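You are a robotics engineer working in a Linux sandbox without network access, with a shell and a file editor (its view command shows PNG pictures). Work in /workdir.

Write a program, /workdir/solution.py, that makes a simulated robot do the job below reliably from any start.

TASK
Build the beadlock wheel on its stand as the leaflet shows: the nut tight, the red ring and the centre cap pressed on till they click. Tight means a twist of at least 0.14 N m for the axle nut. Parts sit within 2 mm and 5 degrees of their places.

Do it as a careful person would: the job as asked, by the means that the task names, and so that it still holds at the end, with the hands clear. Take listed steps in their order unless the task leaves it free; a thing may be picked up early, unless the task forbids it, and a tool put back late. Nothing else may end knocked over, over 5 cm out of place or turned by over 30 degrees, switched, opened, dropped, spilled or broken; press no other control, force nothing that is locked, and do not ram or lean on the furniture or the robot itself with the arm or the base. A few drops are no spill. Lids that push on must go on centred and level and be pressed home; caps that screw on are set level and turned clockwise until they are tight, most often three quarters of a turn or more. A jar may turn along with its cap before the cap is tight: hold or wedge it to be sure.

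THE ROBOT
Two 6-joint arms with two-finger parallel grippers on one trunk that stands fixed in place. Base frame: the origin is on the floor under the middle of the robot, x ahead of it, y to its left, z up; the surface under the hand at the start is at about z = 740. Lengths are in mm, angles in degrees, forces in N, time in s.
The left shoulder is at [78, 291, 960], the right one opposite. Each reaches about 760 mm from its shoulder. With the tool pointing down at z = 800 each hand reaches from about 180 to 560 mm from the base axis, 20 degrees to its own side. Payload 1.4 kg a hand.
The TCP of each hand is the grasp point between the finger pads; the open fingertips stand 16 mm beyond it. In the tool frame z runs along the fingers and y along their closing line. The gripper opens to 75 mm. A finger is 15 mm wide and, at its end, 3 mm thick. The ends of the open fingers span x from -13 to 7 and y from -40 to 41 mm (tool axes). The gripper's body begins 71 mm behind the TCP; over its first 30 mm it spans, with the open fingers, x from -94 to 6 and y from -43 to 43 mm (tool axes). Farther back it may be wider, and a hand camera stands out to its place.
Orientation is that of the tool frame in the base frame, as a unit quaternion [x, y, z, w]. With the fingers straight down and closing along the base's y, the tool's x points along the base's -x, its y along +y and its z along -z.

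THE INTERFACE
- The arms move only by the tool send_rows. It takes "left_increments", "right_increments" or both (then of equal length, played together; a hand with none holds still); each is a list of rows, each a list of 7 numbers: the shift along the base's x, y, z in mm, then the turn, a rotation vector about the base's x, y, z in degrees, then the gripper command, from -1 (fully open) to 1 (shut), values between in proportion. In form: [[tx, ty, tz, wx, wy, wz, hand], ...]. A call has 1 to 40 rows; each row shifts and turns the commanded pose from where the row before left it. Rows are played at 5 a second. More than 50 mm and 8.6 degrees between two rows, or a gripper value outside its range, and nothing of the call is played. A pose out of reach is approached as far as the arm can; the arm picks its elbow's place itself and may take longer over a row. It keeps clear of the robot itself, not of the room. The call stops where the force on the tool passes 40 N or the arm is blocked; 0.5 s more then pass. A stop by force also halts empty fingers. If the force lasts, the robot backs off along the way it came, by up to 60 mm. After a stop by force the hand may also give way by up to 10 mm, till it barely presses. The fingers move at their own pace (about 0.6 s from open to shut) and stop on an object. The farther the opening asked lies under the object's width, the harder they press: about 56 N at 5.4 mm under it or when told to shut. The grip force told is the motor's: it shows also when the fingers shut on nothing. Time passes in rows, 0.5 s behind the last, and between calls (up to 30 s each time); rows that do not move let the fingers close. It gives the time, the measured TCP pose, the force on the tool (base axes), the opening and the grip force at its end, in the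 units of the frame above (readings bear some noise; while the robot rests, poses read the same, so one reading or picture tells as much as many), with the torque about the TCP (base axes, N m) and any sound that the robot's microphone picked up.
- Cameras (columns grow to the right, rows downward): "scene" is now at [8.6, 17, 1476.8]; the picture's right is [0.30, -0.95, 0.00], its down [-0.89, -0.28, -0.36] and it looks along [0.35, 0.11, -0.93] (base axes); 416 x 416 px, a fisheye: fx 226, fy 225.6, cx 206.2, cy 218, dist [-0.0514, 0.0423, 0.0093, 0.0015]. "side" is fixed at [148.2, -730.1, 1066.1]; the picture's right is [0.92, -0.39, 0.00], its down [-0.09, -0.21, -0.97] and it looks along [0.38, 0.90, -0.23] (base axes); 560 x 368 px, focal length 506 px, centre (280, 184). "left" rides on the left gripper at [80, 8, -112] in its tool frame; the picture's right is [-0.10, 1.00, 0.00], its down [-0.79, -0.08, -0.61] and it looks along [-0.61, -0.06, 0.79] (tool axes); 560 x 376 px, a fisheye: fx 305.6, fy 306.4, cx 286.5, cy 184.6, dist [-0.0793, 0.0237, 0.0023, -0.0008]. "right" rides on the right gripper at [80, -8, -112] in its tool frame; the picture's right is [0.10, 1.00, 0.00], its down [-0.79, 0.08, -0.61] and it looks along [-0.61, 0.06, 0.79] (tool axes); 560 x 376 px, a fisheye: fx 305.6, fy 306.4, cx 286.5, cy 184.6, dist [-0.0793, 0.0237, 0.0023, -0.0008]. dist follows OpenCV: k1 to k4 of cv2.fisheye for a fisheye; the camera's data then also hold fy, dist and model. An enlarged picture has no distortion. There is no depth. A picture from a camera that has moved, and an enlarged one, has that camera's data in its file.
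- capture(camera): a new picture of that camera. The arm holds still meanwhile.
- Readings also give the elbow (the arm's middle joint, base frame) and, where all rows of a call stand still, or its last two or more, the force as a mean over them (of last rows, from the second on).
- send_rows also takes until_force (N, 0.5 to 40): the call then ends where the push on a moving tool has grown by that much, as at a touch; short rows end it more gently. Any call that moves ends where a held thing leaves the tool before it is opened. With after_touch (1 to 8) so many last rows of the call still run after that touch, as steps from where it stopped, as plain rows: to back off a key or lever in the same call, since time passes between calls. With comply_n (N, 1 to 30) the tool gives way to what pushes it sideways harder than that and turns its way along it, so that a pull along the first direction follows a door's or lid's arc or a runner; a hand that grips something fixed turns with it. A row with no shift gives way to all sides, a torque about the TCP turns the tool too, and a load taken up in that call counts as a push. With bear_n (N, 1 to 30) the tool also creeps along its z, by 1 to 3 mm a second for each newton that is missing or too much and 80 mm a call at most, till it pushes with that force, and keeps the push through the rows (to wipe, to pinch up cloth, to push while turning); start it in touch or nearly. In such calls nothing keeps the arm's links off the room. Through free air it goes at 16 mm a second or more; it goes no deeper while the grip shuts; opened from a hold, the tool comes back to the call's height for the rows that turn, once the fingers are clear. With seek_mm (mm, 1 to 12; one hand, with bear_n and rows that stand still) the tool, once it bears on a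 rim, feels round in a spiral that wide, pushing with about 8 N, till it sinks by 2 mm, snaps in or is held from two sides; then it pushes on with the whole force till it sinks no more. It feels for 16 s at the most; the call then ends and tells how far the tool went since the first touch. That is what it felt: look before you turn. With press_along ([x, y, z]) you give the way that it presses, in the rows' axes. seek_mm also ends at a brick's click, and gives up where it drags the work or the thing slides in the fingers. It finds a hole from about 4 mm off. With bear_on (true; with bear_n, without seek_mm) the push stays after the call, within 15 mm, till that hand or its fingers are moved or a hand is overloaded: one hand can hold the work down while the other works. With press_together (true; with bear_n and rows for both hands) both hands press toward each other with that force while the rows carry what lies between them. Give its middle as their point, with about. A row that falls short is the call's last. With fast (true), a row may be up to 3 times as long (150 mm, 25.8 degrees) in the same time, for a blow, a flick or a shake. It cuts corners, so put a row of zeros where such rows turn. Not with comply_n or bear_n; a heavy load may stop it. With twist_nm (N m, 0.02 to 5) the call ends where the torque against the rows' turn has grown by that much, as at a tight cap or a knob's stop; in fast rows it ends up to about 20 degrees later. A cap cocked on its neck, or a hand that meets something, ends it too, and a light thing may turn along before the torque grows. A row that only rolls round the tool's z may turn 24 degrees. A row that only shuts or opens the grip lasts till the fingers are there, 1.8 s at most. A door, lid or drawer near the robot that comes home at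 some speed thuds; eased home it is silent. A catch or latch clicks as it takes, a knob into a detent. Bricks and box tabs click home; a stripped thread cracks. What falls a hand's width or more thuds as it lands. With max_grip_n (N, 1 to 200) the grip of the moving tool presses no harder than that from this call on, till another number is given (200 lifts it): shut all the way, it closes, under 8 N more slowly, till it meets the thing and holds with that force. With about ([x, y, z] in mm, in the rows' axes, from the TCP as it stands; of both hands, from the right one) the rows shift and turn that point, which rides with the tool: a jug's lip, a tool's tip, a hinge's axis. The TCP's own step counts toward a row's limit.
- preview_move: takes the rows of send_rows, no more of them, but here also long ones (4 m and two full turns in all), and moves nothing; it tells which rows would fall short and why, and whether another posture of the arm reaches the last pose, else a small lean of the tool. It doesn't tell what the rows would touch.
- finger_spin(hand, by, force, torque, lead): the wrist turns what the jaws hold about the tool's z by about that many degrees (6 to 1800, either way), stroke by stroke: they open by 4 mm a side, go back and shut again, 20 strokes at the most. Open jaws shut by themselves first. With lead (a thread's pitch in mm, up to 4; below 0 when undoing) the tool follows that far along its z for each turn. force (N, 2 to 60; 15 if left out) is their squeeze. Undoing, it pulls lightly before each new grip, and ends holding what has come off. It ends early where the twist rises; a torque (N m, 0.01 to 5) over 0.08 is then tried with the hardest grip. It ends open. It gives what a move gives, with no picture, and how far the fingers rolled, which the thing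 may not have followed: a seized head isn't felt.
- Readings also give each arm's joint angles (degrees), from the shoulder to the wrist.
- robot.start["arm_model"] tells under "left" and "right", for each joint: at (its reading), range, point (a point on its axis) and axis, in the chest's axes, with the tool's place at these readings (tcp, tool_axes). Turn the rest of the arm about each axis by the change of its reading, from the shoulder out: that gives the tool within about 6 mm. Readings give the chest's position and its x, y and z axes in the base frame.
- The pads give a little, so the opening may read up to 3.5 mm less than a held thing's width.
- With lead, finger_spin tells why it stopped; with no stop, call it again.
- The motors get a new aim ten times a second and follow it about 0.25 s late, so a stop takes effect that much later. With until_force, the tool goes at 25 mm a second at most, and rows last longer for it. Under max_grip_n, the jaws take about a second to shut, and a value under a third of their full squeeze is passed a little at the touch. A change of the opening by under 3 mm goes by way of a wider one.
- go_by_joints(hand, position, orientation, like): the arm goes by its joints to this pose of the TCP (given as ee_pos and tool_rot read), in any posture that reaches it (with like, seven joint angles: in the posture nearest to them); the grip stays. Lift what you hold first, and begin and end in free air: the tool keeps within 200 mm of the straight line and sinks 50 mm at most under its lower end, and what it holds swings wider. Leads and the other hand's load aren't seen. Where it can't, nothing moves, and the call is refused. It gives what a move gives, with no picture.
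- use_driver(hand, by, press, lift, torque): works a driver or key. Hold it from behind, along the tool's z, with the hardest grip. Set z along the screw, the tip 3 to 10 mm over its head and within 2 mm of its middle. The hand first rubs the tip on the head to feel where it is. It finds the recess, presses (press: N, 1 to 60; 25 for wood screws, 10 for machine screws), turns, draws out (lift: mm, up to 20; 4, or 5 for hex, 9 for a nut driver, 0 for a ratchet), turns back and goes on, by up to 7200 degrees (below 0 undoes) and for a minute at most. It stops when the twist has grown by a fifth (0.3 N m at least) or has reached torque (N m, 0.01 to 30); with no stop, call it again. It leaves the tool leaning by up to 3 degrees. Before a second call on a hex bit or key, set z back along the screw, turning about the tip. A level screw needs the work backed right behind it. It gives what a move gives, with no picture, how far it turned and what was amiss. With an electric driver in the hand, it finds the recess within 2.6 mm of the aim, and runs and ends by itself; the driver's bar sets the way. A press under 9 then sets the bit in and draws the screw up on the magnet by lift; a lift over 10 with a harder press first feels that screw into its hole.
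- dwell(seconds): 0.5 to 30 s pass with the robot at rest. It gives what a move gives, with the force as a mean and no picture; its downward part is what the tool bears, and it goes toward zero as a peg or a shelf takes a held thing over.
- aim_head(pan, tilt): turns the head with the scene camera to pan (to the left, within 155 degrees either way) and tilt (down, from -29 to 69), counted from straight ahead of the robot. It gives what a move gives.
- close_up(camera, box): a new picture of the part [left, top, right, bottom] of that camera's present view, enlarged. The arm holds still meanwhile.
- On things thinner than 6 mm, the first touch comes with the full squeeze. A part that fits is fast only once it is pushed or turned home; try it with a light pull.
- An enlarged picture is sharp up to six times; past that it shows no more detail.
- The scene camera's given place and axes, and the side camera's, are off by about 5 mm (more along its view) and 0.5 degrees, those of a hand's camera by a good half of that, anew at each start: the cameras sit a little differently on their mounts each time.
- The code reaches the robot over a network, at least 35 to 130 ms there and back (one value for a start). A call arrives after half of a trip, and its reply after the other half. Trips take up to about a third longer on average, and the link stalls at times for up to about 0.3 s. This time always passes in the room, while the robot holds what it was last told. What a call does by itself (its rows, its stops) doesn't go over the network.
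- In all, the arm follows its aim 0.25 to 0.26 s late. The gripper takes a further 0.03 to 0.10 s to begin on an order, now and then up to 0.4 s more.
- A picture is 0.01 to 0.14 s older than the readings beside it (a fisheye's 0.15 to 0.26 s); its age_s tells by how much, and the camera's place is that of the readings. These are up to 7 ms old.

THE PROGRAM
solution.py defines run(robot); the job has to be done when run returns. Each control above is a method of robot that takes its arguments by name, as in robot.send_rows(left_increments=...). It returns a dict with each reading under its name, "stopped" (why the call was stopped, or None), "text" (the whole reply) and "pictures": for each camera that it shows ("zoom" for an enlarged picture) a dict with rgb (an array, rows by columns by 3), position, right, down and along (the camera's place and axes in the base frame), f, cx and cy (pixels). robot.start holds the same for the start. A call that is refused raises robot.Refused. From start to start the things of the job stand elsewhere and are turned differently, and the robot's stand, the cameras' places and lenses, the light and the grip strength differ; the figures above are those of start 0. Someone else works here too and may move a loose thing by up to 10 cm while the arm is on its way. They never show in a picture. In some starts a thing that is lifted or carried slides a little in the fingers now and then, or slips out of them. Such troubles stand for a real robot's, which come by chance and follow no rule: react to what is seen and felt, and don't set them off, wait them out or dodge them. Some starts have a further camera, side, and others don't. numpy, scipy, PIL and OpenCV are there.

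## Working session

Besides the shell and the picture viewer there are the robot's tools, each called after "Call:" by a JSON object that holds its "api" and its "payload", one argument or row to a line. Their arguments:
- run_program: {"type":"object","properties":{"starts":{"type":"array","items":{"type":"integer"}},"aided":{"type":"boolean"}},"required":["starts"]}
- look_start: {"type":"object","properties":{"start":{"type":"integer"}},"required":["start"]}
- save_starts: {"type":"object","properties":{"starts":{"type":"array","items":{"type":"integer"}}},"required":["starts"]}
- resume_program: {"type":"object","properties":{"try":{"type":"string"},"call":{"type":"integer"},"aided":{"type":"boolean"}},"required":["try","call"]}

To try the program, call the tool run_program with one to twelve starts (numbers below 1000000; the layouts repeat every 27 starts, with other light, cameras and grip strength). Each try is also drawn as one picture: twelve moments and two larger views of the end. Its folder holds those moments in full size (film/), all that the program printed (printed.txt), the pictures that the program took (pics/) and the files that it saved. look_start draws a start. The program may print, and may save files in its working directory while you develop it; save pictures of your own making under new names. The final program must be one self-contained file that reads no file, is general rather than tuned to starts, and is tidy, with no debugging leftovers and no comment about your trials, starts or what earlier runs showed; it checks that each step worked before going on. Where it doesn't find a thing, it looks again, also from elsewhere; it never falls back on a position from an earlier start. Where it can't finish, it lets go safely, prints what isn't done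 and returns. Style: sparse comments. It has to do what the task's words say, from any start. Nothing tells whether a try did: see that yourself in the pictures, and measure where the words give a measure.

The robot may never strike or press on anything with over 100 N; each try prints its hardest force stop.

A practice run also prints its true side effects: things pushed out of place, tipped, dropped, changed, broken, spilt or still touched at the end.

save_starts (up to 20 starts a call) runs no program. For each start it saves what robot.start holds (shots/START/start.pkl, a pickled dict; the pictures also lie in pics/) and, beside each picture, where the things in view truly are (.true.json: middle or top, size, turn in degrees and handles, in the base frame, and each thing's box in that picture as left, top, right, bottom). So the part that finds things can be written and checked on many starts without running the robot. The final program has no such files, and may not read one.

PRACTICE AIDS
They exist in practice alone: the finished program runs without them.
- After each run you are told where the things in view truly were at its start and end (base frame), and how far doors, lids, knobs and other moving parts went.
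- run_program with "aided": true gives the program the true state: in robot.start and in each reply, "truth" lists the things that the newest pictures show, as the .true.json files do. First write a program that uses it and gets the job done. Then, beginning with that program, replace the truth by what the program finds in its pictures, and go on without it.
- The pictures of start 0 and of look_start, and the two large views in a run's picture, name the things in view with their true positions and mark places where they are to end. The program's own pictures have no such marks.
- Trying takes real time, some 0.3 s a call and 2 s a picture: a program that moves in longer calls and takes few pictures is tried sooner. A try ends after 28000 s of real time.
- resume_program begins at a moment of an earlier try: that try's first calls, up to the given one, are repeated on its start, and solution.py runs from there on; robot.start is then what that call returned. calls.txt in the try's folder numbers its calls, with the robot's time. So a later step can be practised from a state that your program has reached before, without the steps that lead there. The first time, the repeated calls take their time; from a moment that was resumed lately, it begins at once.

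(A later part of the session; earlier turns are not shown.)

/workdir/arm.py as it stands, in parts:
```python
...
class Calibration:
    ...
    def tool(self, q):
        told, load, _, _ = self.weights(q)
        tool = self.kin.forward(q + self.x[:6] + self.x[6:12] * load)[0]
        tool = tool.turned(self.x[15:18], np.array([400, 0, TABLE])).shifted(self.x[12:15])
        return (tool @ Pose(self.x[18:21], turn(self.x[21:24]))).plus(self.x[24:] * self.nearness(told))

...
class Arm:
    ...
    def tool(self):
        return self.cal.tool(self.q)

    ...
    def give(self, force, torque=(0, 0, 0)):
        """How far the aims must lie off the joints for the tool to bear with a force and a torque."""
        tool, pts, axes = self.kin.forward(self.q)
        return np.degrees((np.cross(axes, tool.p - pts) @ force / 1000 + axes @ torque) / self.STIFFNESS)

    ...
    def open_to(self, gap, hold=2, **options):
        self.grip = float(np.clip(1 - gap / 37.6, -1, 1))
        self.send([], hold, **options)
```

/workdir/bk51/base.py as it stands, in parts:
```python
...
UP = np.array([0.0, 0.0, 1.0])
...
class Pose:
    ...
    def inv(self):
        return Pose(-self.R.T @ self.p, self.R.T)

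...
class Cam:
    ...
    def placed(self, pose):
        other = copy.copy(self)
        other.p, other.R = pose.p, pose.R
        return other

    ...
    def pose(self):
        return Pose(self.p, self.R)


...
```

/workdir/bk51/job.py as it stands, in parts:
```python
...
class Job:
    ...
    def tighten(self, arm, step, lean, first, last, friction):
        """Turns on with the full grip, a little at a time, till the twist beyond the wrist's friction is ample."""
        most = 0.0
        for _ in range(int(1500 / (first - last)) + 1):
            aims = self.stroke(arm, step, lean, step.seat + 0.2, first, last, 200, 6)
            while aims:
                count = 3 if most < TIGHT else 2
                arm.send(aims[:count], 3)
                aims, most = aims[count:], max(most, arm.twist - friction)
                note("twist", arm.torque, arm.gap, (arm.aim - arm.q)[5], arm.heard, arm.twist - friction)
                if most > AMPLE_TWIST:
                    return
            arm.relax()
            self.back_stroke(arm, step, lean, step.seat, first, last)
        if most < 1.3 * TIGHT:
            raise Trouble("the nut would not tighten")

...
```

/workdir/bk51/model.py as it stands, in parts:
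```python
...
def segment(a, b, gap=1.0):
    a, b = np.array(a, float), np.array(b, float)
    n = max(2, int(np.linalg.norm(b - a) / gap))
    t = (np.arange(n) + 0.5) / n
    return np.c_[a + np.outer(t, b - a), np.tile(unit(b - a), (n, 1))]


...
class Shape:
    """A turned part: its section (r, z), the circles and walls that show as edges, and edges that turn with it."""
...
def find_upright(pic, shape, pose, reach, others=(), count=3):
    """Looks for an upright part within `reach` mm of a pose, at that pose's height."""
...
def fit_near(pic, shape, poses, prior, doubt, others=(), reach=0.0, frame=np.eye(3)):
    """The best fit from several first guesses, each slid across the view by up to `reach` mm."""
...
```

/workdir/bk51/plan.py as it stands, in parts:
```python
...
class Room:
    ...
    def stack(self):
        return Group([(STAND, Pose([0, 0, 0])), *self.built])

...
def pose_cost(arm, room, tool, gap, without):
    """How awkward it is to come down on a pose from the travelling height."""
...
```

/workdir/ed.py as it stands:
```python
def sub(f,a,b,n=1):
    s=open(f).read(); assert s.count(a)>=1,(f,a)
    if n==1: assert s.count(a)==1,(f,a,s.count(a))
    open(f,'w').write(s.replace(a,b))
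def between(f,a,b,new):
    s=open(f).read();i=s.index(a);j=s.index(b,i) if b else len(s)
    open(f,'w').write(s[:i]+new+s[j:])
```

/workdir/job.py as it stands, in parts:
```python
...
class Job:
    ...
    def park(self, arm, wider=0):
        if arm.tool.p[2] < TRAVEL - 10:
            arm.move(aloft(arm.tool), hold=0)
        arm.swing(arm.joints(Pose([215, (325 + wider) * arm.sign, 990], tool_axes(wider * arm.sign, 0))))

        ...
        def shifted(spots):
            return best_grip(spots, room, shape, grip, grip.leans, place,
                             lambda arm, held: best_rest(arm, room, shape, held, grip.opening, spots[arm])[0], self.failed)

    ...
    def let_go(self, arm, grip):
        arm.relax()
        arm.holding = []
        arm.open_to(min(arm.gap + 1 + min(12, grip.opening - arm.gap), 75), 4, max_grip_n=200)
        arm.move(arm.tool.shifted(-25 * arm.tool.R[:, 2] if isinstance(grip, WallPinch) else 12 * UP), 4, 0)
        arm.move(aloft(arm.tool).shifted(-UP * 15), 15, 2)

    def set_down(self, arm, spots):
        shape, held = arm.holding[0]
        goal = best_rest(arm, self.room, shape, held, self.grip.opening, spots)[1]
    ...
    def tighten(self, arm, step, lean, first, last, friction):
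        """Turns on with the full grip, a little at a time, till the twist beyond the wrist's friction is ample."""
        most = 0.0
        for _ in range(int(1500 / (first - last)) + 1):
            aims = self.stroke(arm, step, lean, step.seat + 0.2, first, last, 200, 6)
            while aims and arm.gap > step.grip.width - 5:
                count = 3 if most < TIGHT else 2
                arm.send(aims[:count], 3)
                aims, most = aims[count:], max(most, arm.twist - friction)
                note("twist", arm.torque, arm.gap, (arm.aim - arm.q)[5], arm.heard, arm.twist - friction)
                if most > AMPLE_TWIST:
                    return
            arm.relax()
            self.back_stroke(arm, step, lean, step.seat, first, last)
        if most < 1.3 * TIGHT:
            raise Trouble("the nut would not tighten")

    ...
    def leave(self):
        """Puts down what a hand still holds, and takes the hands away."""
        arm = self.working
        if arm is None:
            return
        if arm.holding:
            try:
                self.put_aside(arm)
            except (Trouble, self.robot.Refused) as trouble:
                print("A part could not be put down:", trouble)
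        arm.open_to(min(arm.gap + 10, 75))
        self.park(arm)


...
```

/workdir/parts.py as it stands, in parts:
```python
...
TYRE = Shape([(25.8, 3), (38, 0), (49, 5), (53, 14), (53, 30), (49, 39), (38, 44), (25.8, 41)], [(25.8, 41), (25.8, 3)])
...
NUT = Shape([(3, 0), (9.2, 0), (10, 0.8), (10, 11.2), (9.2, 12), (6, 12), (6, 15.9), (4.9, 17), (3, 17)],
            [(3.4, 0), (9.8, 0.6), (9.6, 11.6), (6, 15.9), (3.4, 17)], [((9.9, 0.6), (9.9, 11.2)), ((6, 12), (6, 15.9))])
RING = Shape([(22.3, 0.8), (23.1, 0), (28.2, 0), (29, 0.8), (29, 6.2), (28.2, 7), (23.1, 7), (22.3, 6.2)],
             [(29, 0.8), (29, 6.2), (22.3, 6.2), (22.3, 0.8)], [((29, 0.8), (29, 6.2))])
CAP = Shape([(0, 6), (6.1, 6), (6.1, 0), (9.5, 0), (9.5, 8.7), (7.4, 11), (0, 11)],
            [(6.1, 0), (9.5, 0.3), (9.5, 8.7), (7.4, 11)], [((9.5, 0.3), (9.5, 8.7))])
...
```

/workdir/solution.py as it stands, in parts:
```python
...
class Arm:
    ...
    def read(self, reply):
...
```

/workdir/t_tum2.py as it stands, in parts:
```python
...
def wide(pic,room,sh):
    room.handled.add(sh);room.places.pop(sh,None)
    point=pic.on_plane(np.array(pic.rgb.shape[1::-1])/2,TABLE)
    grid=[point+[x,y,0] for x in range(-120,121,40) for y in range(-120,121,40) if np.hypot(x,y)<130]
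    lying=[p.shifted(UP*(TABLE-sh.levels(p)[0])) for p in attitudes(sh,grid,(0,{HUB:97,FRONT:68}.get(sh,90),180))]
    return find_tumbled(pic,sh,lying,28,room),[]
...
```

```bash
cd /workdir && python3 - <<'E'
from ed import *
sub('job.py',"            while aims and arm.gap > step.grip.width - 5:\n","            while aims:\n")
sub('job.py',"""                aims, most = aims[count:], max(most, arm.twist - friction)
""","""                gripped = arm.gap > step.grip.width - 5
                aims, most = aims[count:], max(most, (arm.twist - friction) * gripped)
""")
E
(timeout 280 python3 mock.py plain 17 8 | tail -4) & (timeout 280 python3 mock.py slipmovestuck 3 14 | tail -30 | cut -c1-150); wait; ./final.sh; cat base.py grid.py
```

```text
The wheel is built.
17 8 nut 60.28 2 rows 1775 calls 281 pics 81 {} 10s
The wheel is built.
8 8 nut 60.86 2 rows 1947 calls 322 pics 93 {} 19s
      MISHAP Slipped('a part slipped out of the right hand')
      MISHAP Slipped('a part slipped out of the right hand')
The wheel is built.
3 8 nut 60.28 2 rows 2224 calls 355 pics 117 {} 18s
      MISHAP Slipped('a part slipped out of the left hand')
      MISHAP Slipped('a part slipped out of the right hand')
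      MISHAP Slipped('a part slipped out of the left hand')
The wheel is built.
14 8 nut 61.15 2 rows 2084 calls 332 pics 124 {} 21s
  2052  12868 100535 solution.py
import contextlib
import copy
import itertools

import numpy as np
import cv2
from scipy.spatial.transform import Rotation as Rot

UP = np.array([0.0, 0.0, 1.0])
TABLE = 740.0


def unit(v):
    return np.asarray(v, float) / np.linalg.norm(v)


def turn(vec_deg):
    return cv2.Rodrigues(np.radians(np.asarray(vec_deg, float)))[0]


def turn_of(matrix):
    return Rot.from_matrix(matrix).as_rotvec(degrees=True)


def tool_axes(heading, lean):
    """Fingers down, leaning out by `lean` toward `heading`, closing across it."""
    return turn([0, 0, heading]) @ turn([0, -lean, 0]) @ np.diag([-1.0, 1.0, -1.0])


class Pose:
    def __init__(self, p, R=None):
        self.p = np.array(p, float)
        self.R = np.eye(3) if R is None else np.array(R, float)

    def __matmul__(self, other):
        return Pose(self.p + self.R @ other.p, self.R @ other.R)

    def inv(self):
        return Pose(-self.R.T @ self.p, self.R.T)

    def at(self, pts):
        return np.asarray(pts, float) @ self.R.T + self.p

    def local(self, pts):
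        return (np.asarray(pts, float) - self.p) @ self.R

    def shifted(self, d):
        return Pose(self.p + d, self.R)

    def turned(self, vec_deg, about):
        S = turn(vec_deg)
        return Pose(about + S @ (self.p - about), S @ self.R)

    def to(self, other):
        """The shift and the turn that lead to another pose."""
        return np.r_[other.p - self.p, turn_of(other.R @ self.R.T)]

    def plus(self, step):
        return Pose(self.p + step[:3], turn(step[3:]) @ self.R)

    @property
    def tilt(self):
        return np.degrees(np.arccos(np.clip(self.R[2, 2], -1, 1)))

    @property
    def toward(self):
        """The heading that the z axis leans toward."""
        return np.degrees(np.arctan2(self.R[1, 2], self.R[0, 2]))

    @property
    def yaw(self):
        return np.degrees(np.arctan2(self.R[1, 0] - self.R[0, 1], self.R[0, 0] + self.R[1, 1]))


class Cam:
    def __init__(self, pic):
        self.rgb = pic.get("rgb")
        self.p = np.array(pic["position"], float)
        u, _, vt = np.linalg.svd(np.array([pic["right"], pic["down"], pic["along"]], float).T)
        self.R = u @ vt
        self.f = np.array([pic["f"], pic.get("fy", pic["f"])], float)
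        self.c = np.array([pic["cx"], pic["cy"]], float)
        self.k = np.array(pic["dist"], float) if pic.get("model") == "fisheye" else None

    def pixels(self, pts):
        v = (np.asarray(pts, float) - self.p) @ self.R
        if self.k is None:
            return v[..., :2] / v[..., 2:] * self.f + self.c
        r = np.hypot(v[..., 0], v[..., 1]) + 1e-9
        t = np.arctan2(r, v[..., 2])
        t = t * (1 + sum(k * t ** (2 * i + 2) for i, k in enumerate(self.k)))
        return v[..., :2] * (t / r)[..., None] * self.f + self.c

    def rays(self, uv):
        m = (np.asarray(uv, float) - self.c) / self.f
        if self.k is None:
            v = np.concatenate([m, np.ones_like(m[..., :1])], -1)
        else:
            ts = np.linspace(0, 1.4, 300)
            r = np.linalg.norm(m, axis=-1, keepdims=True) + 1e-9
            t = np.interp(r, ts * (1 + sum(k * ts ** (2 * i + 2) for i, k in enumerate(self.k))), ts)
            v = np.concatenate([m / r * np.sin(t), np.cos(t)], -1)
        return v / np.linalg.norm(v, axis=-1, keepdims=True) @ self.R.T

    def on_plane(self, uv, z):
        d = self.rays(uv)
        return self.p + d * ((z - self.p[2]) / np.minimum(d[..., 2:], -1e-3))

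    def placed(self, pose):
        other = copy.copy(self)
        other.p, other.R = pose.p, pose.R
        return other

    @property
    def pose(self):
        return Pose(self.p, self.R)


class Kinematics:
    def __init__(self, model, chest):
        keep = [0, 1, 3, 4, 5, 6]
        self.q0 = np.array(model["at"], float)[keep]
        self.lim = np.array(model["range"], float)[keep]
        self.lim[2, 0] = 16
        self.pts = np.array(model["point"], float)[keep] + chest
        self.axes = np.array([unit(a) for a in np.array(model["axis"], float)[keep]])
        self.tcp = np.array(model["tcp"], float) + chest
        u, _, vt = np.linalg.svd(np.array(model["tool_axes"], float).T)
        self.R0 = u @ vt

    def forward(self, q):
        """The tool's pose, and a point and the direction of each joint's axis."""
        R, t = np.eye(3), np.zeros(3)
        pts, axes = [], []
        for a, p, d in zip(self.axes, self.pts, np.radians(q - self.q0)):
            pts.append(R @ p + t)
            axes.append(R @ a)
            S = cv2.Rodrigues(a * d)[0]
            t = R @ (p - S @ p) + t
            R = R @ S
        return Pose(R @ self.tcp + t, R @ self.R0), np.array(pts), np.array(axes)

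    def inverse(self, goal, q):
        q, last = np.array(q, float), np.inf
        for i in range(50):
            now, pts, axes = self.forward(q)
            e = np.r_[goal.p - now.p, 200 * cv2.Rodrigues(goal.R @ now.R.T)[0].ravel()]
            miss = np.linalg.norm(e)
            if miss < 0.02:
                return q
            if i > 8 and miss > 0.98 * last:
                break
            last = miss
            J = np.c_[np.cross(axes, now.p - pts), 200 * axes].T
            dq = np.degrees(np.linalg.solve(J.T @ J + 30 * np.eye(6), J.T @ e))
            q = np.clip(q + dq * min(1, 30 / np.abs(dq).max()), *self.lim.T)
        return None


PITCH = 20.0


def ridge_points(cam, sigma=1.0):
    """Sub-pixel points of thin pale lines on a grey-blue ground: their rays and the normals of their planes of sight."""
    rgb = cam.rgb.astype(np.float32)
    g = cv2.GaussianBlur(np.log(rgb.mean(2) + 12), (0, 0), sigma)
    gy, gx = np.gradient(g)
    gxy, gxx = np.gradient(gx)
    gyy = np.gradient(gy, axis=0)
    half = np.hypot((gxx - gyy) / 2, gxy)
    low, high = (gxx + gyy) / 2 - half, (gxx + gyy) / 2 + half
    soft = cv2.GaussianBlur(g, (0, 0), 1.5)
    sy, sx = np.gradient(soft)
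    sxy, sxx = np.gradient(sx)
    syy = np.gradient(sy, axis=0)
    a, b = cv2.GaussianBlur((sxx - syy) * half, (0, 0), 2), cv2.GaussianBlur(2 * sxy * half, (0, 0), 2)
    ang = 0.5 * np.arctan2(b, a) + np.pi / 2
    nx, ny = np.cos(ang), np.sin(ang)
    t = -(gx * nx + gy * ny) / np.minimum(low, -1e-6)
    ground = (cv2.medianBlur(cam.rgb, 9).astype(np.float32) + 1) * np.exp(-cam.tint).astype(np.float32)
    spread = cv2.morphologyEx(np.log(ground.mean(2) + 12), cv2.MORPH_GRADIENT, np.ones((9, 9), np.uint8))
    ok = (np.abs(t) < 0.55) & (low < -0.0035) & (np.abs(high) < -0.6 * low) & (spread < 0.3)
    ok &= (ground[..., 2] > 1.03 * ground[..., 0]) & (ground[..., 2] < 1.45 * ground[..., 0]) & (ground.mean(2) > 22)
    ok[:4] = ok[-4:] = ok[:, :4] = ok[:, -4:] = False
    _, labels, stats, _ = cv2.connectedComponentsWithStats(ok.astype(np.uint8))
    ok &= (np.maximum(stats[:, 2], stats[:, 3]) >= 7)[labels]
    v, u = np.nonzero(ok)
    uv = np.c_[u + t[ok] * nx[ok], v + t[ok] * ny[ok]]
    along = np.c_[-ny[ok], nx[ok]]
    rays = cam.rays(uv) @ cam.R
    normals = np.cross(rays, cam.rays(uv + along) @ cam.R)
    return rays, normals / np.linalg.norm(normals, axis=1, keepdims=True), uv


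def grid_pose(cam, mat, covered, loose=8.0):
    """The camera's pose by the mat's grid, good up to whole squares, and its covariance."""
    rays, normals, uv = ridge_points(cam)
    p, R = mat.local(cam.p), mat.R.T @ cam.R
    keep = ((rays @ R.T)[:, 2] < -0.2) & ~covered[uv[:, 1].astype(int), uv[:, 0].astype(int)]
    rays, normals = rays[keep], normals[keep]
    if len(rays) < 200:
        return None
    for width in np.radians([loose, loose, 6, 5, 4, 3, 3, 2.5, 2.5, 2, 2, 2]):
        n, d = normals @ R.T, rays @ R.T
        off = np.abs(n[:, :2]) / np.sqrt(1 - d[:, :2] ** 2 + 1e-6)
        axis = off.argmin(1)
        w = np.exp(-0.5 * (off.min(1) / width) ** 2)
        e = np.eye(3)[axis]
        J = np.cross(n, e)
        step = np.linalg.solve((J.T * w) @ J + 2 * np.eye(3), -(J.T * w) @ (n * e).sum(1))
        R = turn(np.degrees(step)) @ R
    keep = off.min(1) < np.radians(9)
    rays, across = rays[keep], 1 - axis[keep]
    idx = np.arange(len(rays))
    if min((across == 0).sum(), (across == 1).sum()) < 60:
        return None
    best = (-1,)
    pick = idx[:: max(1, len(idx) // 1200)]
    heights = p[2] + np.arange(-16, 16.1, 0.8)
    for tilt in itertools.product((-1.2, -0.6, 0, 0.6, 1.2), (-1.2, -0.6, 0, 0.6, 1.2), (-0.6, 0, 0.6)):
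        d = rays[pick] @ (turn(tilt) @ R).T
        s = d[np.arange(len(pick)), across[pick]] / -d[:, 2]
        waves = np.exp(2j * np.pi / PITCH * np.outer(heights, s).astype(np.float32))
        sums = np.stack([waves[:, across[pick] == k].sum(1) for k in (0, 1)], 1)
        i = np.abs(sums).sum(1).argmax()
        if np.abs(sums[i]).sum() > best[0]:
            best = (np.abs(sums[i]).sum(), tilt, heights[i], -np.angle(sums[i]) / (2 * np.pi) * PITCH)
    R = turn(best[1]) @ R
    p = np.r_[p[:2] + (best[3] - p[:2] + PITCH / 2) % PITCH - PITCH / 2, best[2]]
    e = np.eye(3)[across]
    for width in (5, 4, 3, 2, 1.5, 1.2, 1, 0.8, 0.7, 0.6, 0.6):
        d = rays @ R.T
        reach = p[2] / -d[:, 2]
        s = p[across] + reach * d[idx, across]
        res = (s + PITCH / 2) % PITCH - PITCH / 2
        slope = e - np.outer(d[idx, across] / d[:, 2], UP)
        size = reach * np.linalg.norm(slope, axis=1) / cam.f[0]
        J = np.c_[slope, np.cross(d, slope) * reach[:, None]] / size[:, None]
        res = res / size
        w = np.exp(-0.5 * (res / width) ** 2) * (size < 2.5)
        H = (J.T * w) @ J + 1e-3 * np.eye(6)
        step = np.linalg.solve(H, -(J.T * w) @ res)
        p, R = p + step[:3], turn(np.degrees(step[3:])) @ R
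    good = (np.abs(res) < 0.8) & (size < 2.5)
    if good.sum() < max(150, 0.45 * (size < 2.5).sum()):
        return None
    p[:2] -= np.round((p - mat.local(cam.p))[:2] / PITCH) * PITCH
    axes = np.kron(np.diag([1, np.degrees(1)]), mat.R)
    return mat @ Pose(p, R), 4 * axes @ np.linalg.inv(H) @ axes.T
```

```bash
cd /workdir && python3 - <<'E'
import ast,re,collections
src=open('solution.py').read();T=ast.parse(src)
words=collections.Counter(re.findall(r'[A-Za-z_]\w*',src))
for n in ast.walk(T):
    if isinstance(n,(ast.FunctionDef,ast.ClassDef)) and words[n.name]<2: print('unused def',n.name)
    if isinstance(n,ast.FunctionDef):
        st={x.id for x in ast.walk(n) if isinstance(x,ast.Name) and isinstance(x.ctx,ast.Store)}|{a.arg for a in n.args.args}
        ld={x.id for x in ast.walk(n) if isinstance(x,ast.Name) and isinstance(x.ctx,ast.Load)}
        if st-ld-{'_','self'}: print('unused in',n.name,st-ld-{'_','self'})
st={x.attr for x in ast.walk(T) if isinstance(x,ast.Attribute) and isinstance(x.ctx,ast.Store)}
ld={x.attr for x in ast.walk(T) if isinstance(x,ast.Attribute) and isinstance(x.ctx,ast.Load)}
print('attrs',st-ld)
g={t.id for n in T.body if isinstance(n,ast.Assign) for tt in n.targets for t in ast.walk(tt) if isinstance(t,ast.Name)}
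print('globals',[x for x in g if words[x]<2])
L=src.split('\n');print(sorted(map(len,L))[-10:],sum(len(l)>130 for l in L),sum(len(l)>120 for l in L))
print([l for l in L if '#' in l]);print([l for l in L if 'print(' in l or 'open(' in l])
print('triple blank',len(re.findall(r'\n\n\n\n',src)))
E
sed -n '/def swing/,/def press/p' solution.py
```

```text
unused def __matmul__
unused in edges {'marks'}
unused in slope {'tool'}
attrs set()
globals []
[133, 134, 136, 136, 137, 139, 139, 141, 142, 144] 17 52
['                   (-42, -44, 11.5, 18), (-50, -55, 12, 22), (-71, -94, 12, 22)])  # z, x from, x to, thickness', 'WAISTS = {HUB: (14, 18), BACK: (56, 2), BRASS: (50.7, 13), FRONT: (56, 19), NUT: (20, 6), RING: (58, 3.5), CAP: (19, 4.5)}  # width, z', 'SURE = {HUB: 0.47, BACK: 0.42, BRASS: 0.36, FRONT: 0.47, NUT: 0.38, RING: 0.36, CAP: 0.52}  # least scores for a tumbled part', '            # One picture tells little of depth, so the gripped spot is taken to slide straight down only.']
['                print("A part could not be put down:", trouble)', '        print("The wheel is built.")', '        print("Not done: %s (%s)." % (", ".join(step.name for step in todo), trouble))']
triple blank 0
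    def swing(self, q_end, hold=1):
        """Goes by the joints, never lower than the straight way."""
        a, b = self.kin.forward(self.q)[0], self.kin.forward(q_end)[0]
        n = int(np.ceil(1.3 * max(np.linalg.norm(b.p - a.p) / 35, np.abs(q_end - self.q).max() / 6, 1)))
        path = []
        for t in np.arange(1, n + 1) / n:
            t += 0.3 * np.sin(np.pi * t) * t
            q = self.q + t * (q_end - self.q)
            pose = self.kin.forward(q)[0]
            sag = a.p[2] + t * (b.p[2] - a.p[2]) - pose.p[2]
            raised = self.kin.inverse(pose.shifted(UP * sag), q) if sag > 1 else q
            path.append(q if raised is None else raised)
        return self.send(self.leads(path), hold)

    def press(self, force, rows=3):
```

```bash
cd /workdir && awk 'length>128{print FILENAME":"FNR": "$0}' base.py grid.py model.py parts.py sight.py arm.py plan.py bench.py job.py | grep -v "note("
```

```text
model.py:283:             starts += [(merit, pose.shifted(pic.R @ np.r_[shift / px, 0])) for shift, merit in pic.slides(uv, normal, reach * px, 2)]
parts.py:22: FRONT = Shape([(7.5, 13), (18.9, 13), (18.9, 0), (20.4, 0), (21.9, 1.5), (21.9, 12), (23.9, 12), (25.6, 14), (25.6, 17), (28, 17),
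parts.py:24:               [(18.9, 13), (18.9, 0), (21.9, 1.5), (23.9, 12), (25.6, 14), (28, 17.3), (27.8, 20.4), (21.7, 23.9), (19.4, 25), (18.3, 18)],
sight.py:71:     """Whether a pose must be turned over, for parts with like outlines at both ends. The ring's top has studs; the cap is hollow below."""
sight.py:115:                 peaks += [(merit, pose.shifted(pic.R @ np.r_[shift / px, 0])) for shift, merit in pic.slides(uv, normal, reach * px, 2)]
arm.py:261:         end = self.q + self.LAG.mean(0) + self.give(-UP * force) + np.sign(self.give(-UP)) * np.ptp(self.LAG, axis=0) * [0, 0.5, 0.3, 0, 0, 0]
plan.py:7: WAISTS = {HUB: (14, 18), BACK: (56, 2), BRASS: (50.7, 13), FRONT: (56, 19), NUT: (20, 6), RING: (58, 3.5), CAP: (19, 4.5)}  # width, z
plan.py:21:         self.leans, self.mounting = {0: 0.8, 10: 0.5, 20: 1.5, 30: 4, 40: 6, 45: 8, 50: 9, 52: 10, -20: 5, -30: 7}, (0, 10, 20, 30)
plan.py:27:         cuts = [a[0] + (b - a)[0] * (level - a[2]) / (b - a)[2] for a, b in zip(pad, np.roll(pad, 1, 0)) if (a[2] < level) != (b[2] < level)]
plan.py:65:     fingers = [(x, s * (gap / 2 + y), z) for z, x0, x1, t in FINGER for x in np.linspace(x0, x1, 4) for y in (0, t) for s in (-1, 1)]
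plan.py:66:     body = [(x, y * wide, z) for x in np.linspace(-94, 10, 6) for y in np.linspace(-1, 1, 5) for wide, z in ((44, -71), (66, -101))]
plan.py:144:     return (q, np.exp(([0, 0, 24, 0, 0, 0] - margin) / [10, 10, 18, 6, 10, 14]).sum() * 6) if margin.min() > 3 else (None, np.inf)
bench.py:61:         fingers = Shape([(0, 0), (1, 0), (1, 1)], [], marks=np.vstack([segment(a, b, 0.5) for c in lines for a, b in zip(c, c[1:])]))
bench.py:77:         hulls += [pose.at(np.vstack([circle(shape.radius + 3, z, gap=20)[:, :3] for z in (0, shape.height)])) for shape, pose in bodies]
bench.py:100:         round_stand = room.stand.at([(x, y, 0) for x in range(-120, 61, 10) for y in range(-120, 121, 10) if max(-x, abs(y)) > 75])
bench.py:106:                 stand, score = find_upright(close.placed(found[0] @ wide.pose.inv() @ close.pose), room.stack(), room.stand, 45, count=5)
bench.py:186:         seen, score = fit_near(pic, shape, [pose], pose, [2, 2, 0.02, 1, 1, 5] if shape is not TYRE else [3, 3, 2, 5, 5, 0], (), 4)
bench.py:202:         loose = fit_near(pic, shape, guesses, None, [4, 3, 4, 6, 6, 6] if shape is TYRE else [1, 1, 1, 2, 6, 6], others, 8, tool.R)
bench.py:236:         stand, score = fit_near(pic, stack, [room.stand], room.stand, [3, 3, 0.2, 0.05, 0.05, 1] if sure else [3, 3, 1, 0.2, 0.2, 1], others, 8)
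job.py:118:             ways.append((pose_cost(arm, self.room, tool, 75, ()) + abs(lean - 5) / 10 + 3 * (arm is not self.working), arm, tool))
```

```bash
cd /workdir && python3 - <<'E'
from ed import *
sub('model.py',"starts += [(merit, pose.shifted(pic.R @ np.r_[shift / px, 0])) for","starts += [(merit, pose.shifted(pic.R @ np.r_[shift / px, 0]))\n                       for")
sub('parts.py',"(25.6, 14), (25.6, 17), (28, 17),\n               (28, 21)","(25.6, 14), (25.6, 17),\n               (28, 17), (28, 21)")
sub('parts.py',"(27.8, 20.4), (21.7, 23.9), (19.4, 25)","(27.8, 20.4), (21.7, 23.9),\n               (19.4, 25)")
sub('sight.py',"Whether a pose must be turned over, for parts with like outlines at both ends. The ring's top has studs; the cap is hollow below.","Whether a pose of a part with like ends is upside down. The ring's top has studs; the cap is hollow below.")
sub('sight.py',"peaks += [(merit, pose.shifted(pic.R @ np.r_[shift / px, 0])) for","peaks += [(merit, pose.shifted(pic.R @ np.r_[shift / px, 0]))\n                          for")
sub('arm.py',"        end = self.q + self.LAG.mean(0) + self.give(-UP * force) + np.sign(self.give(-UP)) * np.ptp(self.LAG, axis=0) * [0, 0.5, 0.3, 0, 0, 0]",
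"        friction = np.sign(self.give(-UP)) * np.ptp(self.LAG, axis=0) * [0, 0.5, 0.3, 0, 0, 0]\n        end = self.q + self.LAG.mean(0) + self.give(-UP * force) + friction")
sub('plan.py',"FRONT: (56, 19), NUT: (20, 6), RING: (58, 3.5), CAP: (19, 4.5)}  # width, z","FRONT: (56, 19),\n          NUT: (20, 6), RING: (58, 3.5), CAP: (19, 4.5)}  # width, z")
sub('plan.py',"self.leans, self.mounting = {0: 0.8, 10: 0.5, 20: 1.5, 30: 4, 40: 6, 45: 8, 50: 9, 52: 10, -20: 5, -30: 7}, (0, 10, 20, 30)","self.leans = {0: 0.8, 10: 0.5, 20: 1.5, 30: 4, 40: 6, 45: 8, 50: 9, 52: 10, -20: 5, -30: 7}\n        self.mounting = (0, 10, 20, 30)")
sub('plan.py',"/ (b - a)[2] for a, b in zip(pad","/ (b - a)[2]\n                for a, b in zip(pad")
sub('plan.py',"fingers = [(x, s * (gap / 2 + y), z) for z","fingers = [(x, s * (gap / 2 + y), z)\n               for z")
sub('plan.py',"body = [(x, y * wide, z) for x","body = [(x, y * wide, z)\n            for x")
sub('plan.py',"    return (q, np.exp(([0, 0, 24, 0, 0, 0] - margin) / [10, 10, 18, 6, 10, 14]).sum() * 6) if margin.min() > 3 else (None, np.inf)",
"    if margin.min() <= 3:\n        return None, np.inf\n    return q, np.exp(([0, 0, 24, 0, 0, 0] - margin) / [10, 10, 18, 6, 10, 14]).sum() * 6")
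sub('bench.py',"        fingers = Shape([(0, 0), (1, 0), (1, 1)], [], marks=np.vstack([segment(a, b, 0.5) for c in lines for a, b in zip(c, c[1:])]))",
"        outline = np.vstack([segment(a, b, 0.5) for c in lines for a, b in zip(c, c[1:])])\n        fingers = Shape([(0, 0), (1, 0), (1, 1)], [], marks=outline)")
sub('bench.py',"for z in (0, shape.height)])) for shape, pose in bodies]","for z in (0, shape.height)]))\n                  for shape, pose in bodies]")
sub('bench.py',"for y in range(-120, 121, 10) if max(-x, abs(y)) > 75])","for y in range(-120, 121, 10)\n                                     if max(-x, abs(y)) > 75])")
sub('bench.py',"                stand, score = find_upright(close.placed(found[0] @ wide.pose.inv() @ close.pose), room.stack()","                close = close.placed(found[0] @ wide.pose.inv() @ close.pose)\n                stand, score = find_upright(close, room.stack()")
sub('bench.py',"        seen, score = fit_near(pic, shape, [pose], pose, [2, 2, 0.02, 1, 1, 5] if shape is not TYRE else [3, 3, 2, 5, 5, 0], (), 4)",
"        doubt = [3, 3, 2, 5, 5, 0] if shape is TYRE else [2, 2, 0.02, 1, 1, 5]\n        seen, score = fit_near(pic, shape, [pose], pose, doubt, (), 4)")
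sub('bench.py',"        loose = fit_near(pic, shape, guesses, None, [4, 3, 4, 6, 6, 6] if shape is TYRE else [1, 1, 1, 2, 6, 6], others, 8, tool.R)",
"        doubt = [4, 3, 4, 6, 6, 6] if shape is TYRE else [1, 1, 1, 2, 6, 6]\n        loose = fit_near(pic, shape, guesses, None, doubt, others, 8, tool.R)")
sub('bench.py',"        stand, score = fit_near(pic, stack, [room.stand], room.stand, [3, 3, 0.2, 0.05, 0.05, 1] if sure else [3, 3, 1, 0.2, 0.2, 1], others, 8)",
"        doubt = [3, 3, 0.2, 0.05, 0.05, 1] if sure else [3, 3, 1, 0.2, 0.2, 1]\n        stand, score = fit_near(pic, stack, [room.stand], room.stand, doubt, others, 8)")
sub('job.py',"            ways.append((pose_cost(arm, self.room, tool, 75, ()) + abs(lean - 5) / 10 + 3 * (arm is not self.working), arm, tool))",
"            cost = pose_cost(arm, self.room, tool, 75, ()) + abs(lean - 5) / 10 + 3 * (arm is not self.working)\n            ways.append((cost, arm, tool))")
sub('job.py','''        arm.open_to(min(arm.gap + 10, 75))
        self.park(arm)
''','''        arm.holding = []
        arm.open_to(min(arm.gap + 10, 75))
        try:
            self.park(arm)
        except (Trouble, self.robot.Refused) as trouble:
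            print("The hand could not be taken away:", trouble)
''')
E
timeout 200 python3 mock.py plain 17 | tail -2; ./final.sh; mkdir -p bk53 && cp base.py grid.py model.py parts.py sight.py arm.py plan.py bench.py job.py solution.py bk53/
```

```text
The wheel is built.
17 8 nut 60.28 2 rows 1775 calls 281 pics 81 {} 9s
  2075  12903 101037 solution.py
```

Call:
{"api": "run_program", "payload": {
  "starts": [229,235,240,241,242,243,244,245,246,247,248,249]
}}

```text
start 229: the program ran to its end; ended at 657 s after 450 calls; force stops 0; side effects: none; picture: runs/053_start229/film.png
truly, at the start (base frame, mm): hexagon hub middle [209.0, -135.0, 758.0], turned 57.0 degrees; back rim half middle [477.0, 163.0, 748.0], turned 47.0 degrees; brass weight ring middle [528.0, -81.0, 753.0], turned 79.0 degrees; crawler tyre middle [615.0, 14.0, 762.0], turned -163.0 degrees; front rim half middle [392.0, -193.0, 753.0], turned 35.0 degrees; axle nut middle [415.0, 125.0, 748.0], turned -81.0 degrees; beadlock ring middle [280.0, 8.0, 743.0], turned 49.0 degrees; centre cap middle [313.0, 112.0, 745.0], turned -76.0 degrees; door lever middle [467.0, 483.0, 1021.0], turned to -0.0 degrees (shut 0.0, open 40.0); printed bumper middle [131.0, -251.0, 749.0], turned -51.0 degrees; door middle [263.0, 687.0, 999.0], turned to 0.0 degrees (shut 0.0, open 100.0); wheel leaflet middle [560.0, -321.0, 873.0], turned -131.0 degrees; wheel stand middle [410.0, -35.0, 776.0], turned -135.0 degrees; brown mailer left lid wing middle [92.0, -490.0, 741.0], turned to 0.0 degrees (shut 90.0, open 0.0)
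truly, at the end (base frame, mm): hexagon hub middle [410.0, -35.0, 784.0], turned 10.0 degrees; back rim half middle [410.0, -35.0, 765.0], turned -174.0 degrees; brass weight ring middle [410.0, -35.0, 782.0], turned -118.0 degrees; crawler tyre middle [410.0, -35.0, 781.0], turned -64.0 degrees; front rim half middle [410.0, -35.0, 796.0], turned -171.0 degrees; axle nut middle [410.0, -35.0, 810.0], turned -158.0 degrees; beadlock ring middle [410.0, -35.0, 808.0], turned 17.0 degrees; centre cap middle [410.0, -35.0, 819.0], turned -98.0 degrees; printed bumper middle [131.0, -251.0, 749.0], turned -51.0 degrees; door lever middle [467.0, 483.0, 1021.0], turned to -0.0 degrees (shut 0.0, open 40.0); brown mailer left lid wing middle [92.0, -490.0, 741.0], turned to 0.0 degrees (shut 90.0, open 0.0); door middle [263.0, 687.0, 999.0], turned to 0.0 degrees (shut 0.0, open 100.0); wheel leaflet middle [560.0, -321.0, 873.0], turned -131.0 degrees; brown mailer lid middle [22.0, -560.0, 741.0], turned to -0.0 degrees (shut 90.0, open 0.0); brown mailer back wall middle [-33.0, -504.0, 741.0], turned to -0.0 degrees (shut 90.0, open 0.0); brown mailer tuck flap middle [75.0, -613.0, 741.0], turned to -0.0 degrees (shut 90.0, open 0.0)
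truly, parts that move: door lever turns from 0 (shut) to 40 (open) degrees: -0 at the start, -0 to -0 on the way, -0 at the end; door turns from 0 (shut) to 100 (open) degrees: 0 at the start, 0 to 0 on the way, 0 at the end; brown mailer left lid wing turns from 90 (shut) to 0 (open) degrees: 0 at the start, 0 to 0 on the way, 0 at the end; brown mailer lid turns from 90 (shut) to 0 (open) degrees: -0 at the start, -0 to -0 on the way, -0 at the end; brown mailer back wall turns from 90 (shut) to 0 (open) degrees: -0 at the start, -0 to -0 on the way, -0 at the end; brown mailer tuck flap turns from 90 (shut) to 0 (open) degrees: -0 at the start, -0 to -0 on the way, -0 at the end; brown mailer front wall turns from 90 (shut) to 0 (open) degrees: 0 at the start, 0 to 0 on the way, 0 at the end
The wheel is built.

start 235: the program ran to its end; ended at 695 s after 490 calls; force stops 0; side effects: none; picture: runs/053_start235/film.png
truly, at the start (base frame, mm): hexagon hub middle [578.0, 187.0, 758.0], turned -48.0 degrees; back rim half middle [345.0, -63.0, 748.0], turned -11.0 degrees; brass weight ring middle [246.0, -103.0, 753.0], turned -162.0 degrees; crawler tyre middle [656.0, 103.0, 762.0], turned -134.0 degrees; front rim half middle [329.0, 119.0, 753.0], turned -113.0 degrees; axle nut middle [532.0, -52.0, 748.0], turned 89.0 degrees; beadlock ring middle [417.0, -208.0, 743.0], turned -26.0 degrees; centre cap middle [471.0, 196.0, 745.0], turned 144.0 degrees; printed bumper middle [202.0, -180.0, 749.0], turned -51.0 degrees; wheel stand middle [481.0, 35.0, 776.0], turned -135.0 degrees; brown mailer left inner wall middle [108.0, -248.0, 741.0], turned to -0.0 degrees (shut 90.0, open 0.0); brown mailer left lid wing middle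 [163.0, -420.0, 741.0], turned to 0.0 degrees (shut 90.0, open 0.0); wheel leaflet middle [699.0, -173.0, 873.0], turned -136.0 degrees
truly, at the end (base frame, mm): hexagon hub middle [481.0, 35.0, 784.0], turned -6.0 degrees; back rim half middle [481.0, 35.0, 765.0], turned 110.0 degrees; brass weight ring middle [481.0, 36.0, 782.0], turned -13.0 degrees; crawler tyre middle [481.0, 35.0, 781.0], turned -102.0 degrees; front rim half middle [481.0, 36.0, 796.0], turned 113.0 degrees; axle nut middle [481.0, 35.0, 810.0], turned 21.0 degrees; beadlock ring middle [481.0, 36.0, 808.0], turned -1.0 degrees; centre cap middle [481.0, 35.0, 819.0], turned 126.0 degrees; brown mailer left lid wing middle [163.0, -420.0, 741.0], turned to 0.0 degrees (shut 90.0, open 0.0); printed bumper middle [202.0, -180.0, 749.0], turned -51.0 degrees; brown mailer left inner wall middle [108.0, -248.0, 741.0], turned to -0.0 degrees (shut 90.0, open 0.0); brown mailer lid middle [93.0, -489.0, 741.0], turned to -0.0 degrees (shut 90.0, open 0.0); brown mailer back wall middle [37.0, -433.0, 741.0], turned to -0.0 degrees (shut 90.0, open 0.0); brown mailer tuck flap middle [146.0, -542.0, 741.0], turned to -0.0 degrees (shut 90.0, open 0.0); brown mailer middle [-20.0, -376.0, 741.0], turned -135.0 degrees; mailer leaflet middle [275.0, -671.0, 873.0], turned -135.0 degrees
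truly, parts that move: brown mailer left inner wall turns from 90 (shut) to 0 (open) degrees: -0 at the start, -0 to -0 on the way, -0 at the end; brown mailer left lid wing turns from 90 (shut) to 0 (open) degrees: 0 at the start, 0 to 0 on the way, 0 at the end; door lever turns from 0 (shut) to 40 (open) degrees: -0 at the start, -0 to -0 on the way, -0 at the end; door turns from 0 (shut) to 100 (open) degrees: 0 at the start, 0 to 0 on the way, 0 at the end; brown mailer lid turns from 90 (shut) to 0 (open) degrees: -0 at the start, -0 to -0 on the way, -0 at the end; brown mailer tuck flap turns from 90 (shut) to 0 (open) degrees: -0 at the start, -0 to -0 on the way, -0 at the end; brown mailer front wall turns from 90 (shut) to 0 (open) degrees: 0 at the start, 0 to 0 on the way, 0 at the end; brown mailer left back ear turns from 90 (shut) to 0 (open) degrees: 0 at the start, 0 to 0 on the way, 0 at the end
The wheel is built.

start 240: the program ran to its end; ended at 664 s after 473 calls; force stops 0; side effects: none; picture: runs/053_start240/film.png
truly, at the start (base frame, mm): hexagon hub middle [585.0, 170.0, 758.0], turned 106.0 degrees; back rim half middle [343.0, 198.0, 748.0], turned 14.0 degrees; brass weight ring middle [309.0, 91.0, 753.0], turned 44.0 degrees; crawler tyre middle [540.0, 350.0, 762.0], turned -162.0 degrees; front rim half middle [547.0, 32.0, 753.0], turned 174.0 degrees; axle nut middle [602.0, 240.0, 748.0], turned -42.0 degrees; beadlock ring middle [554.0, -75.0, 743.0], turned 108.0 degrees; centre cap middle [413.0, 15.0, 745.0], turned 166.0 degrees; printed bumper middle [420.0, -185.0, 749.0], turned -6.0 degrees; wheel stand middle [465.0, 165.0, 776.0], turned -90.0 degrees; brown mailer left inner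 wall middle [402.0, -299.0, 741.0], turned to -0.0 degrees (shut 90.0, open 0.0); brown mailer left wall top middle [402.0, -330.0, 741.0], turned to -0.0 degrees (shut 90.0, open 0.0); door lever middle [139.0, 572.0, 1021.0], turned to -0.0 degrees (shut 0.0, open 40.0); brown mailer left front ear middle [323.0, -373.0, 741.0], turned to -0.0 degrees (shut 90.0, open 0.0); brown mailer left outer wall middle [402.0, -363.0, 741.0], turned to -0.0 degrees (shut 90.0, open 0.0); brown mailer left back ear middle [481.0, -373.0, 741.0], turned to 0.0 degrees (shut 90.0, open 0.0)
truly, at the end (base frame, mm): hexagon hub middle [465.0, 165.0, 784.0], turned -149.0 degrees; back rim half middle [465.0, 165.0, 765.0], turned 146.0 degrees; brass weight ring middle [465.0, 165.0, 782.0], turned 170.0 degrees; crawler tyre middle [465.0, 165.0, 781.0], turned -81.0 degrees; front rim half middle [465.0, 165.0, 796.0], turned -91.0 degrees; axle nut middle [465.0, 165.0, 810.0], turned -103.0 degrees; beadlock ring middle [465.0, 165.0, 808.0], turned 165.0 degrees; centre cap middle [465.0, 165.0, 819.0], turned -174.0 degrees; door lever middle [139.0, 572.0, 1021.0], turned to -0.0 degrees (shut 0.0, open 40.0); brown mailer left front ear middle [323.0, -373.0, 741.0], turned to -0.0 degrees (shut 90.0, open 0.0); brown mailer left wall top middle [402.0, -330.0, 741.0], turned to -0.0 degrees (shut 90.0, open 0.0); brown mailer left inner wall middle [402.0, -299.0, 741.0], turned to -0.0 degrees (shut 90.0, open 0.0); brown mailer left outer wall middle [402.0, -363.0, 741.0], turned to -0.0 degrees (shut 90.0, open 0.0); brown mailer front wall middle [322.0, -480.0, 741.0], turned to 0.0 degrees (shut 90.0, open 0.0); printed bumper middle [420.0, -185.0, 749.0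], turned -6.0 degrees; brown mailer middle [402.0, -480.0, 741.0], turned -90.0 degrees
truly, parts that move: brown mailer left inner wall turns from 90 (shut) to 0 (open) degrees: -0 at the start, -0 to -0 on the way, -0 at the end; brown mailer left wall top turns from 90 (shut) to 0 (open) degrees: -0 at the start, -0 to -0 on the way, -0 at the end; door lever turns from 0 (shut) to 40 (open) degrees: -0 at the start, -0 to -0 on the way, -0 at the end; brown mailer left front ear turns from 90 (shut) to 0 (open) degrees: -0 at the start, -0 to -0 on the way, -0 at the end; brown mailer left outer wall turns from 90 (shut) to 0 (open) degrees: -0 at the start, -0 to -0 on the way, -0 at the end; brown mailer left back ear turns from 90 (shut) to 0 (open) degrees: 0 at the start, 0 to 0 on the way, 0 at the end; door turns from 0 (shut) to 100 (open) degrees: 0 at the start, 0 to 0 on the way, 0 at the end; brown mailer front wall turns from 90 (shut) to 0 (open) degrees: 0 at the start, 0 to 0 on the way, 0 at the end
The wheel is built.

start 241: the program ran to its end; ended at 662 s after 457 calls; force stops 0; side effects: none; picture: runs/053_start241/film.png
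truly, at the start (base frame, mm): hexagon hub middle [578.0, 132.0, 758.0], turned -65.0 degrees; back rim half middle [557.0, -120.0, 748.0], turned 170.0 degrees; brass weight ring middle [250.0, -196.0, 753.0], turned 32.0 degrees; crawler tyre middle [526.0, 49.0, 762.0], turned 55.0 degrees; front rim half middle [396.0, -267.0, 753.0], turned 60.0 degrees; axle nut middle [615.0, -29.0, 748.0], turned -31.0 degrees; beadlock ring middle [297.0, -20.0, 743.0], turned 51.0 degrees; centre cap middle [329.0, -100.0, 745.0], turned -46.0 degrees; door lever middle [502.0, 448.0, 1021.0], turned to -0.0 degrees (shut 0.0, open 40.0); door middle [298.0, 652.0, 999.0], turned to 0.0 degrees (shut 0.0, open 100.0); printed bumper middle [166.0, -286.0, 749.0], turned -51.0 degrees; wheel stand middle [445.0, -71.0, 776.0], turned -135.0 degrees; wheel leaflet middle [620.0, -296.0, 873.0], turned -136.0 degrees; brown mailer left lid wing middle [127.0, -526.0, 741.0], turned to 0.0 degrees (shut 90.0, open 0.0)
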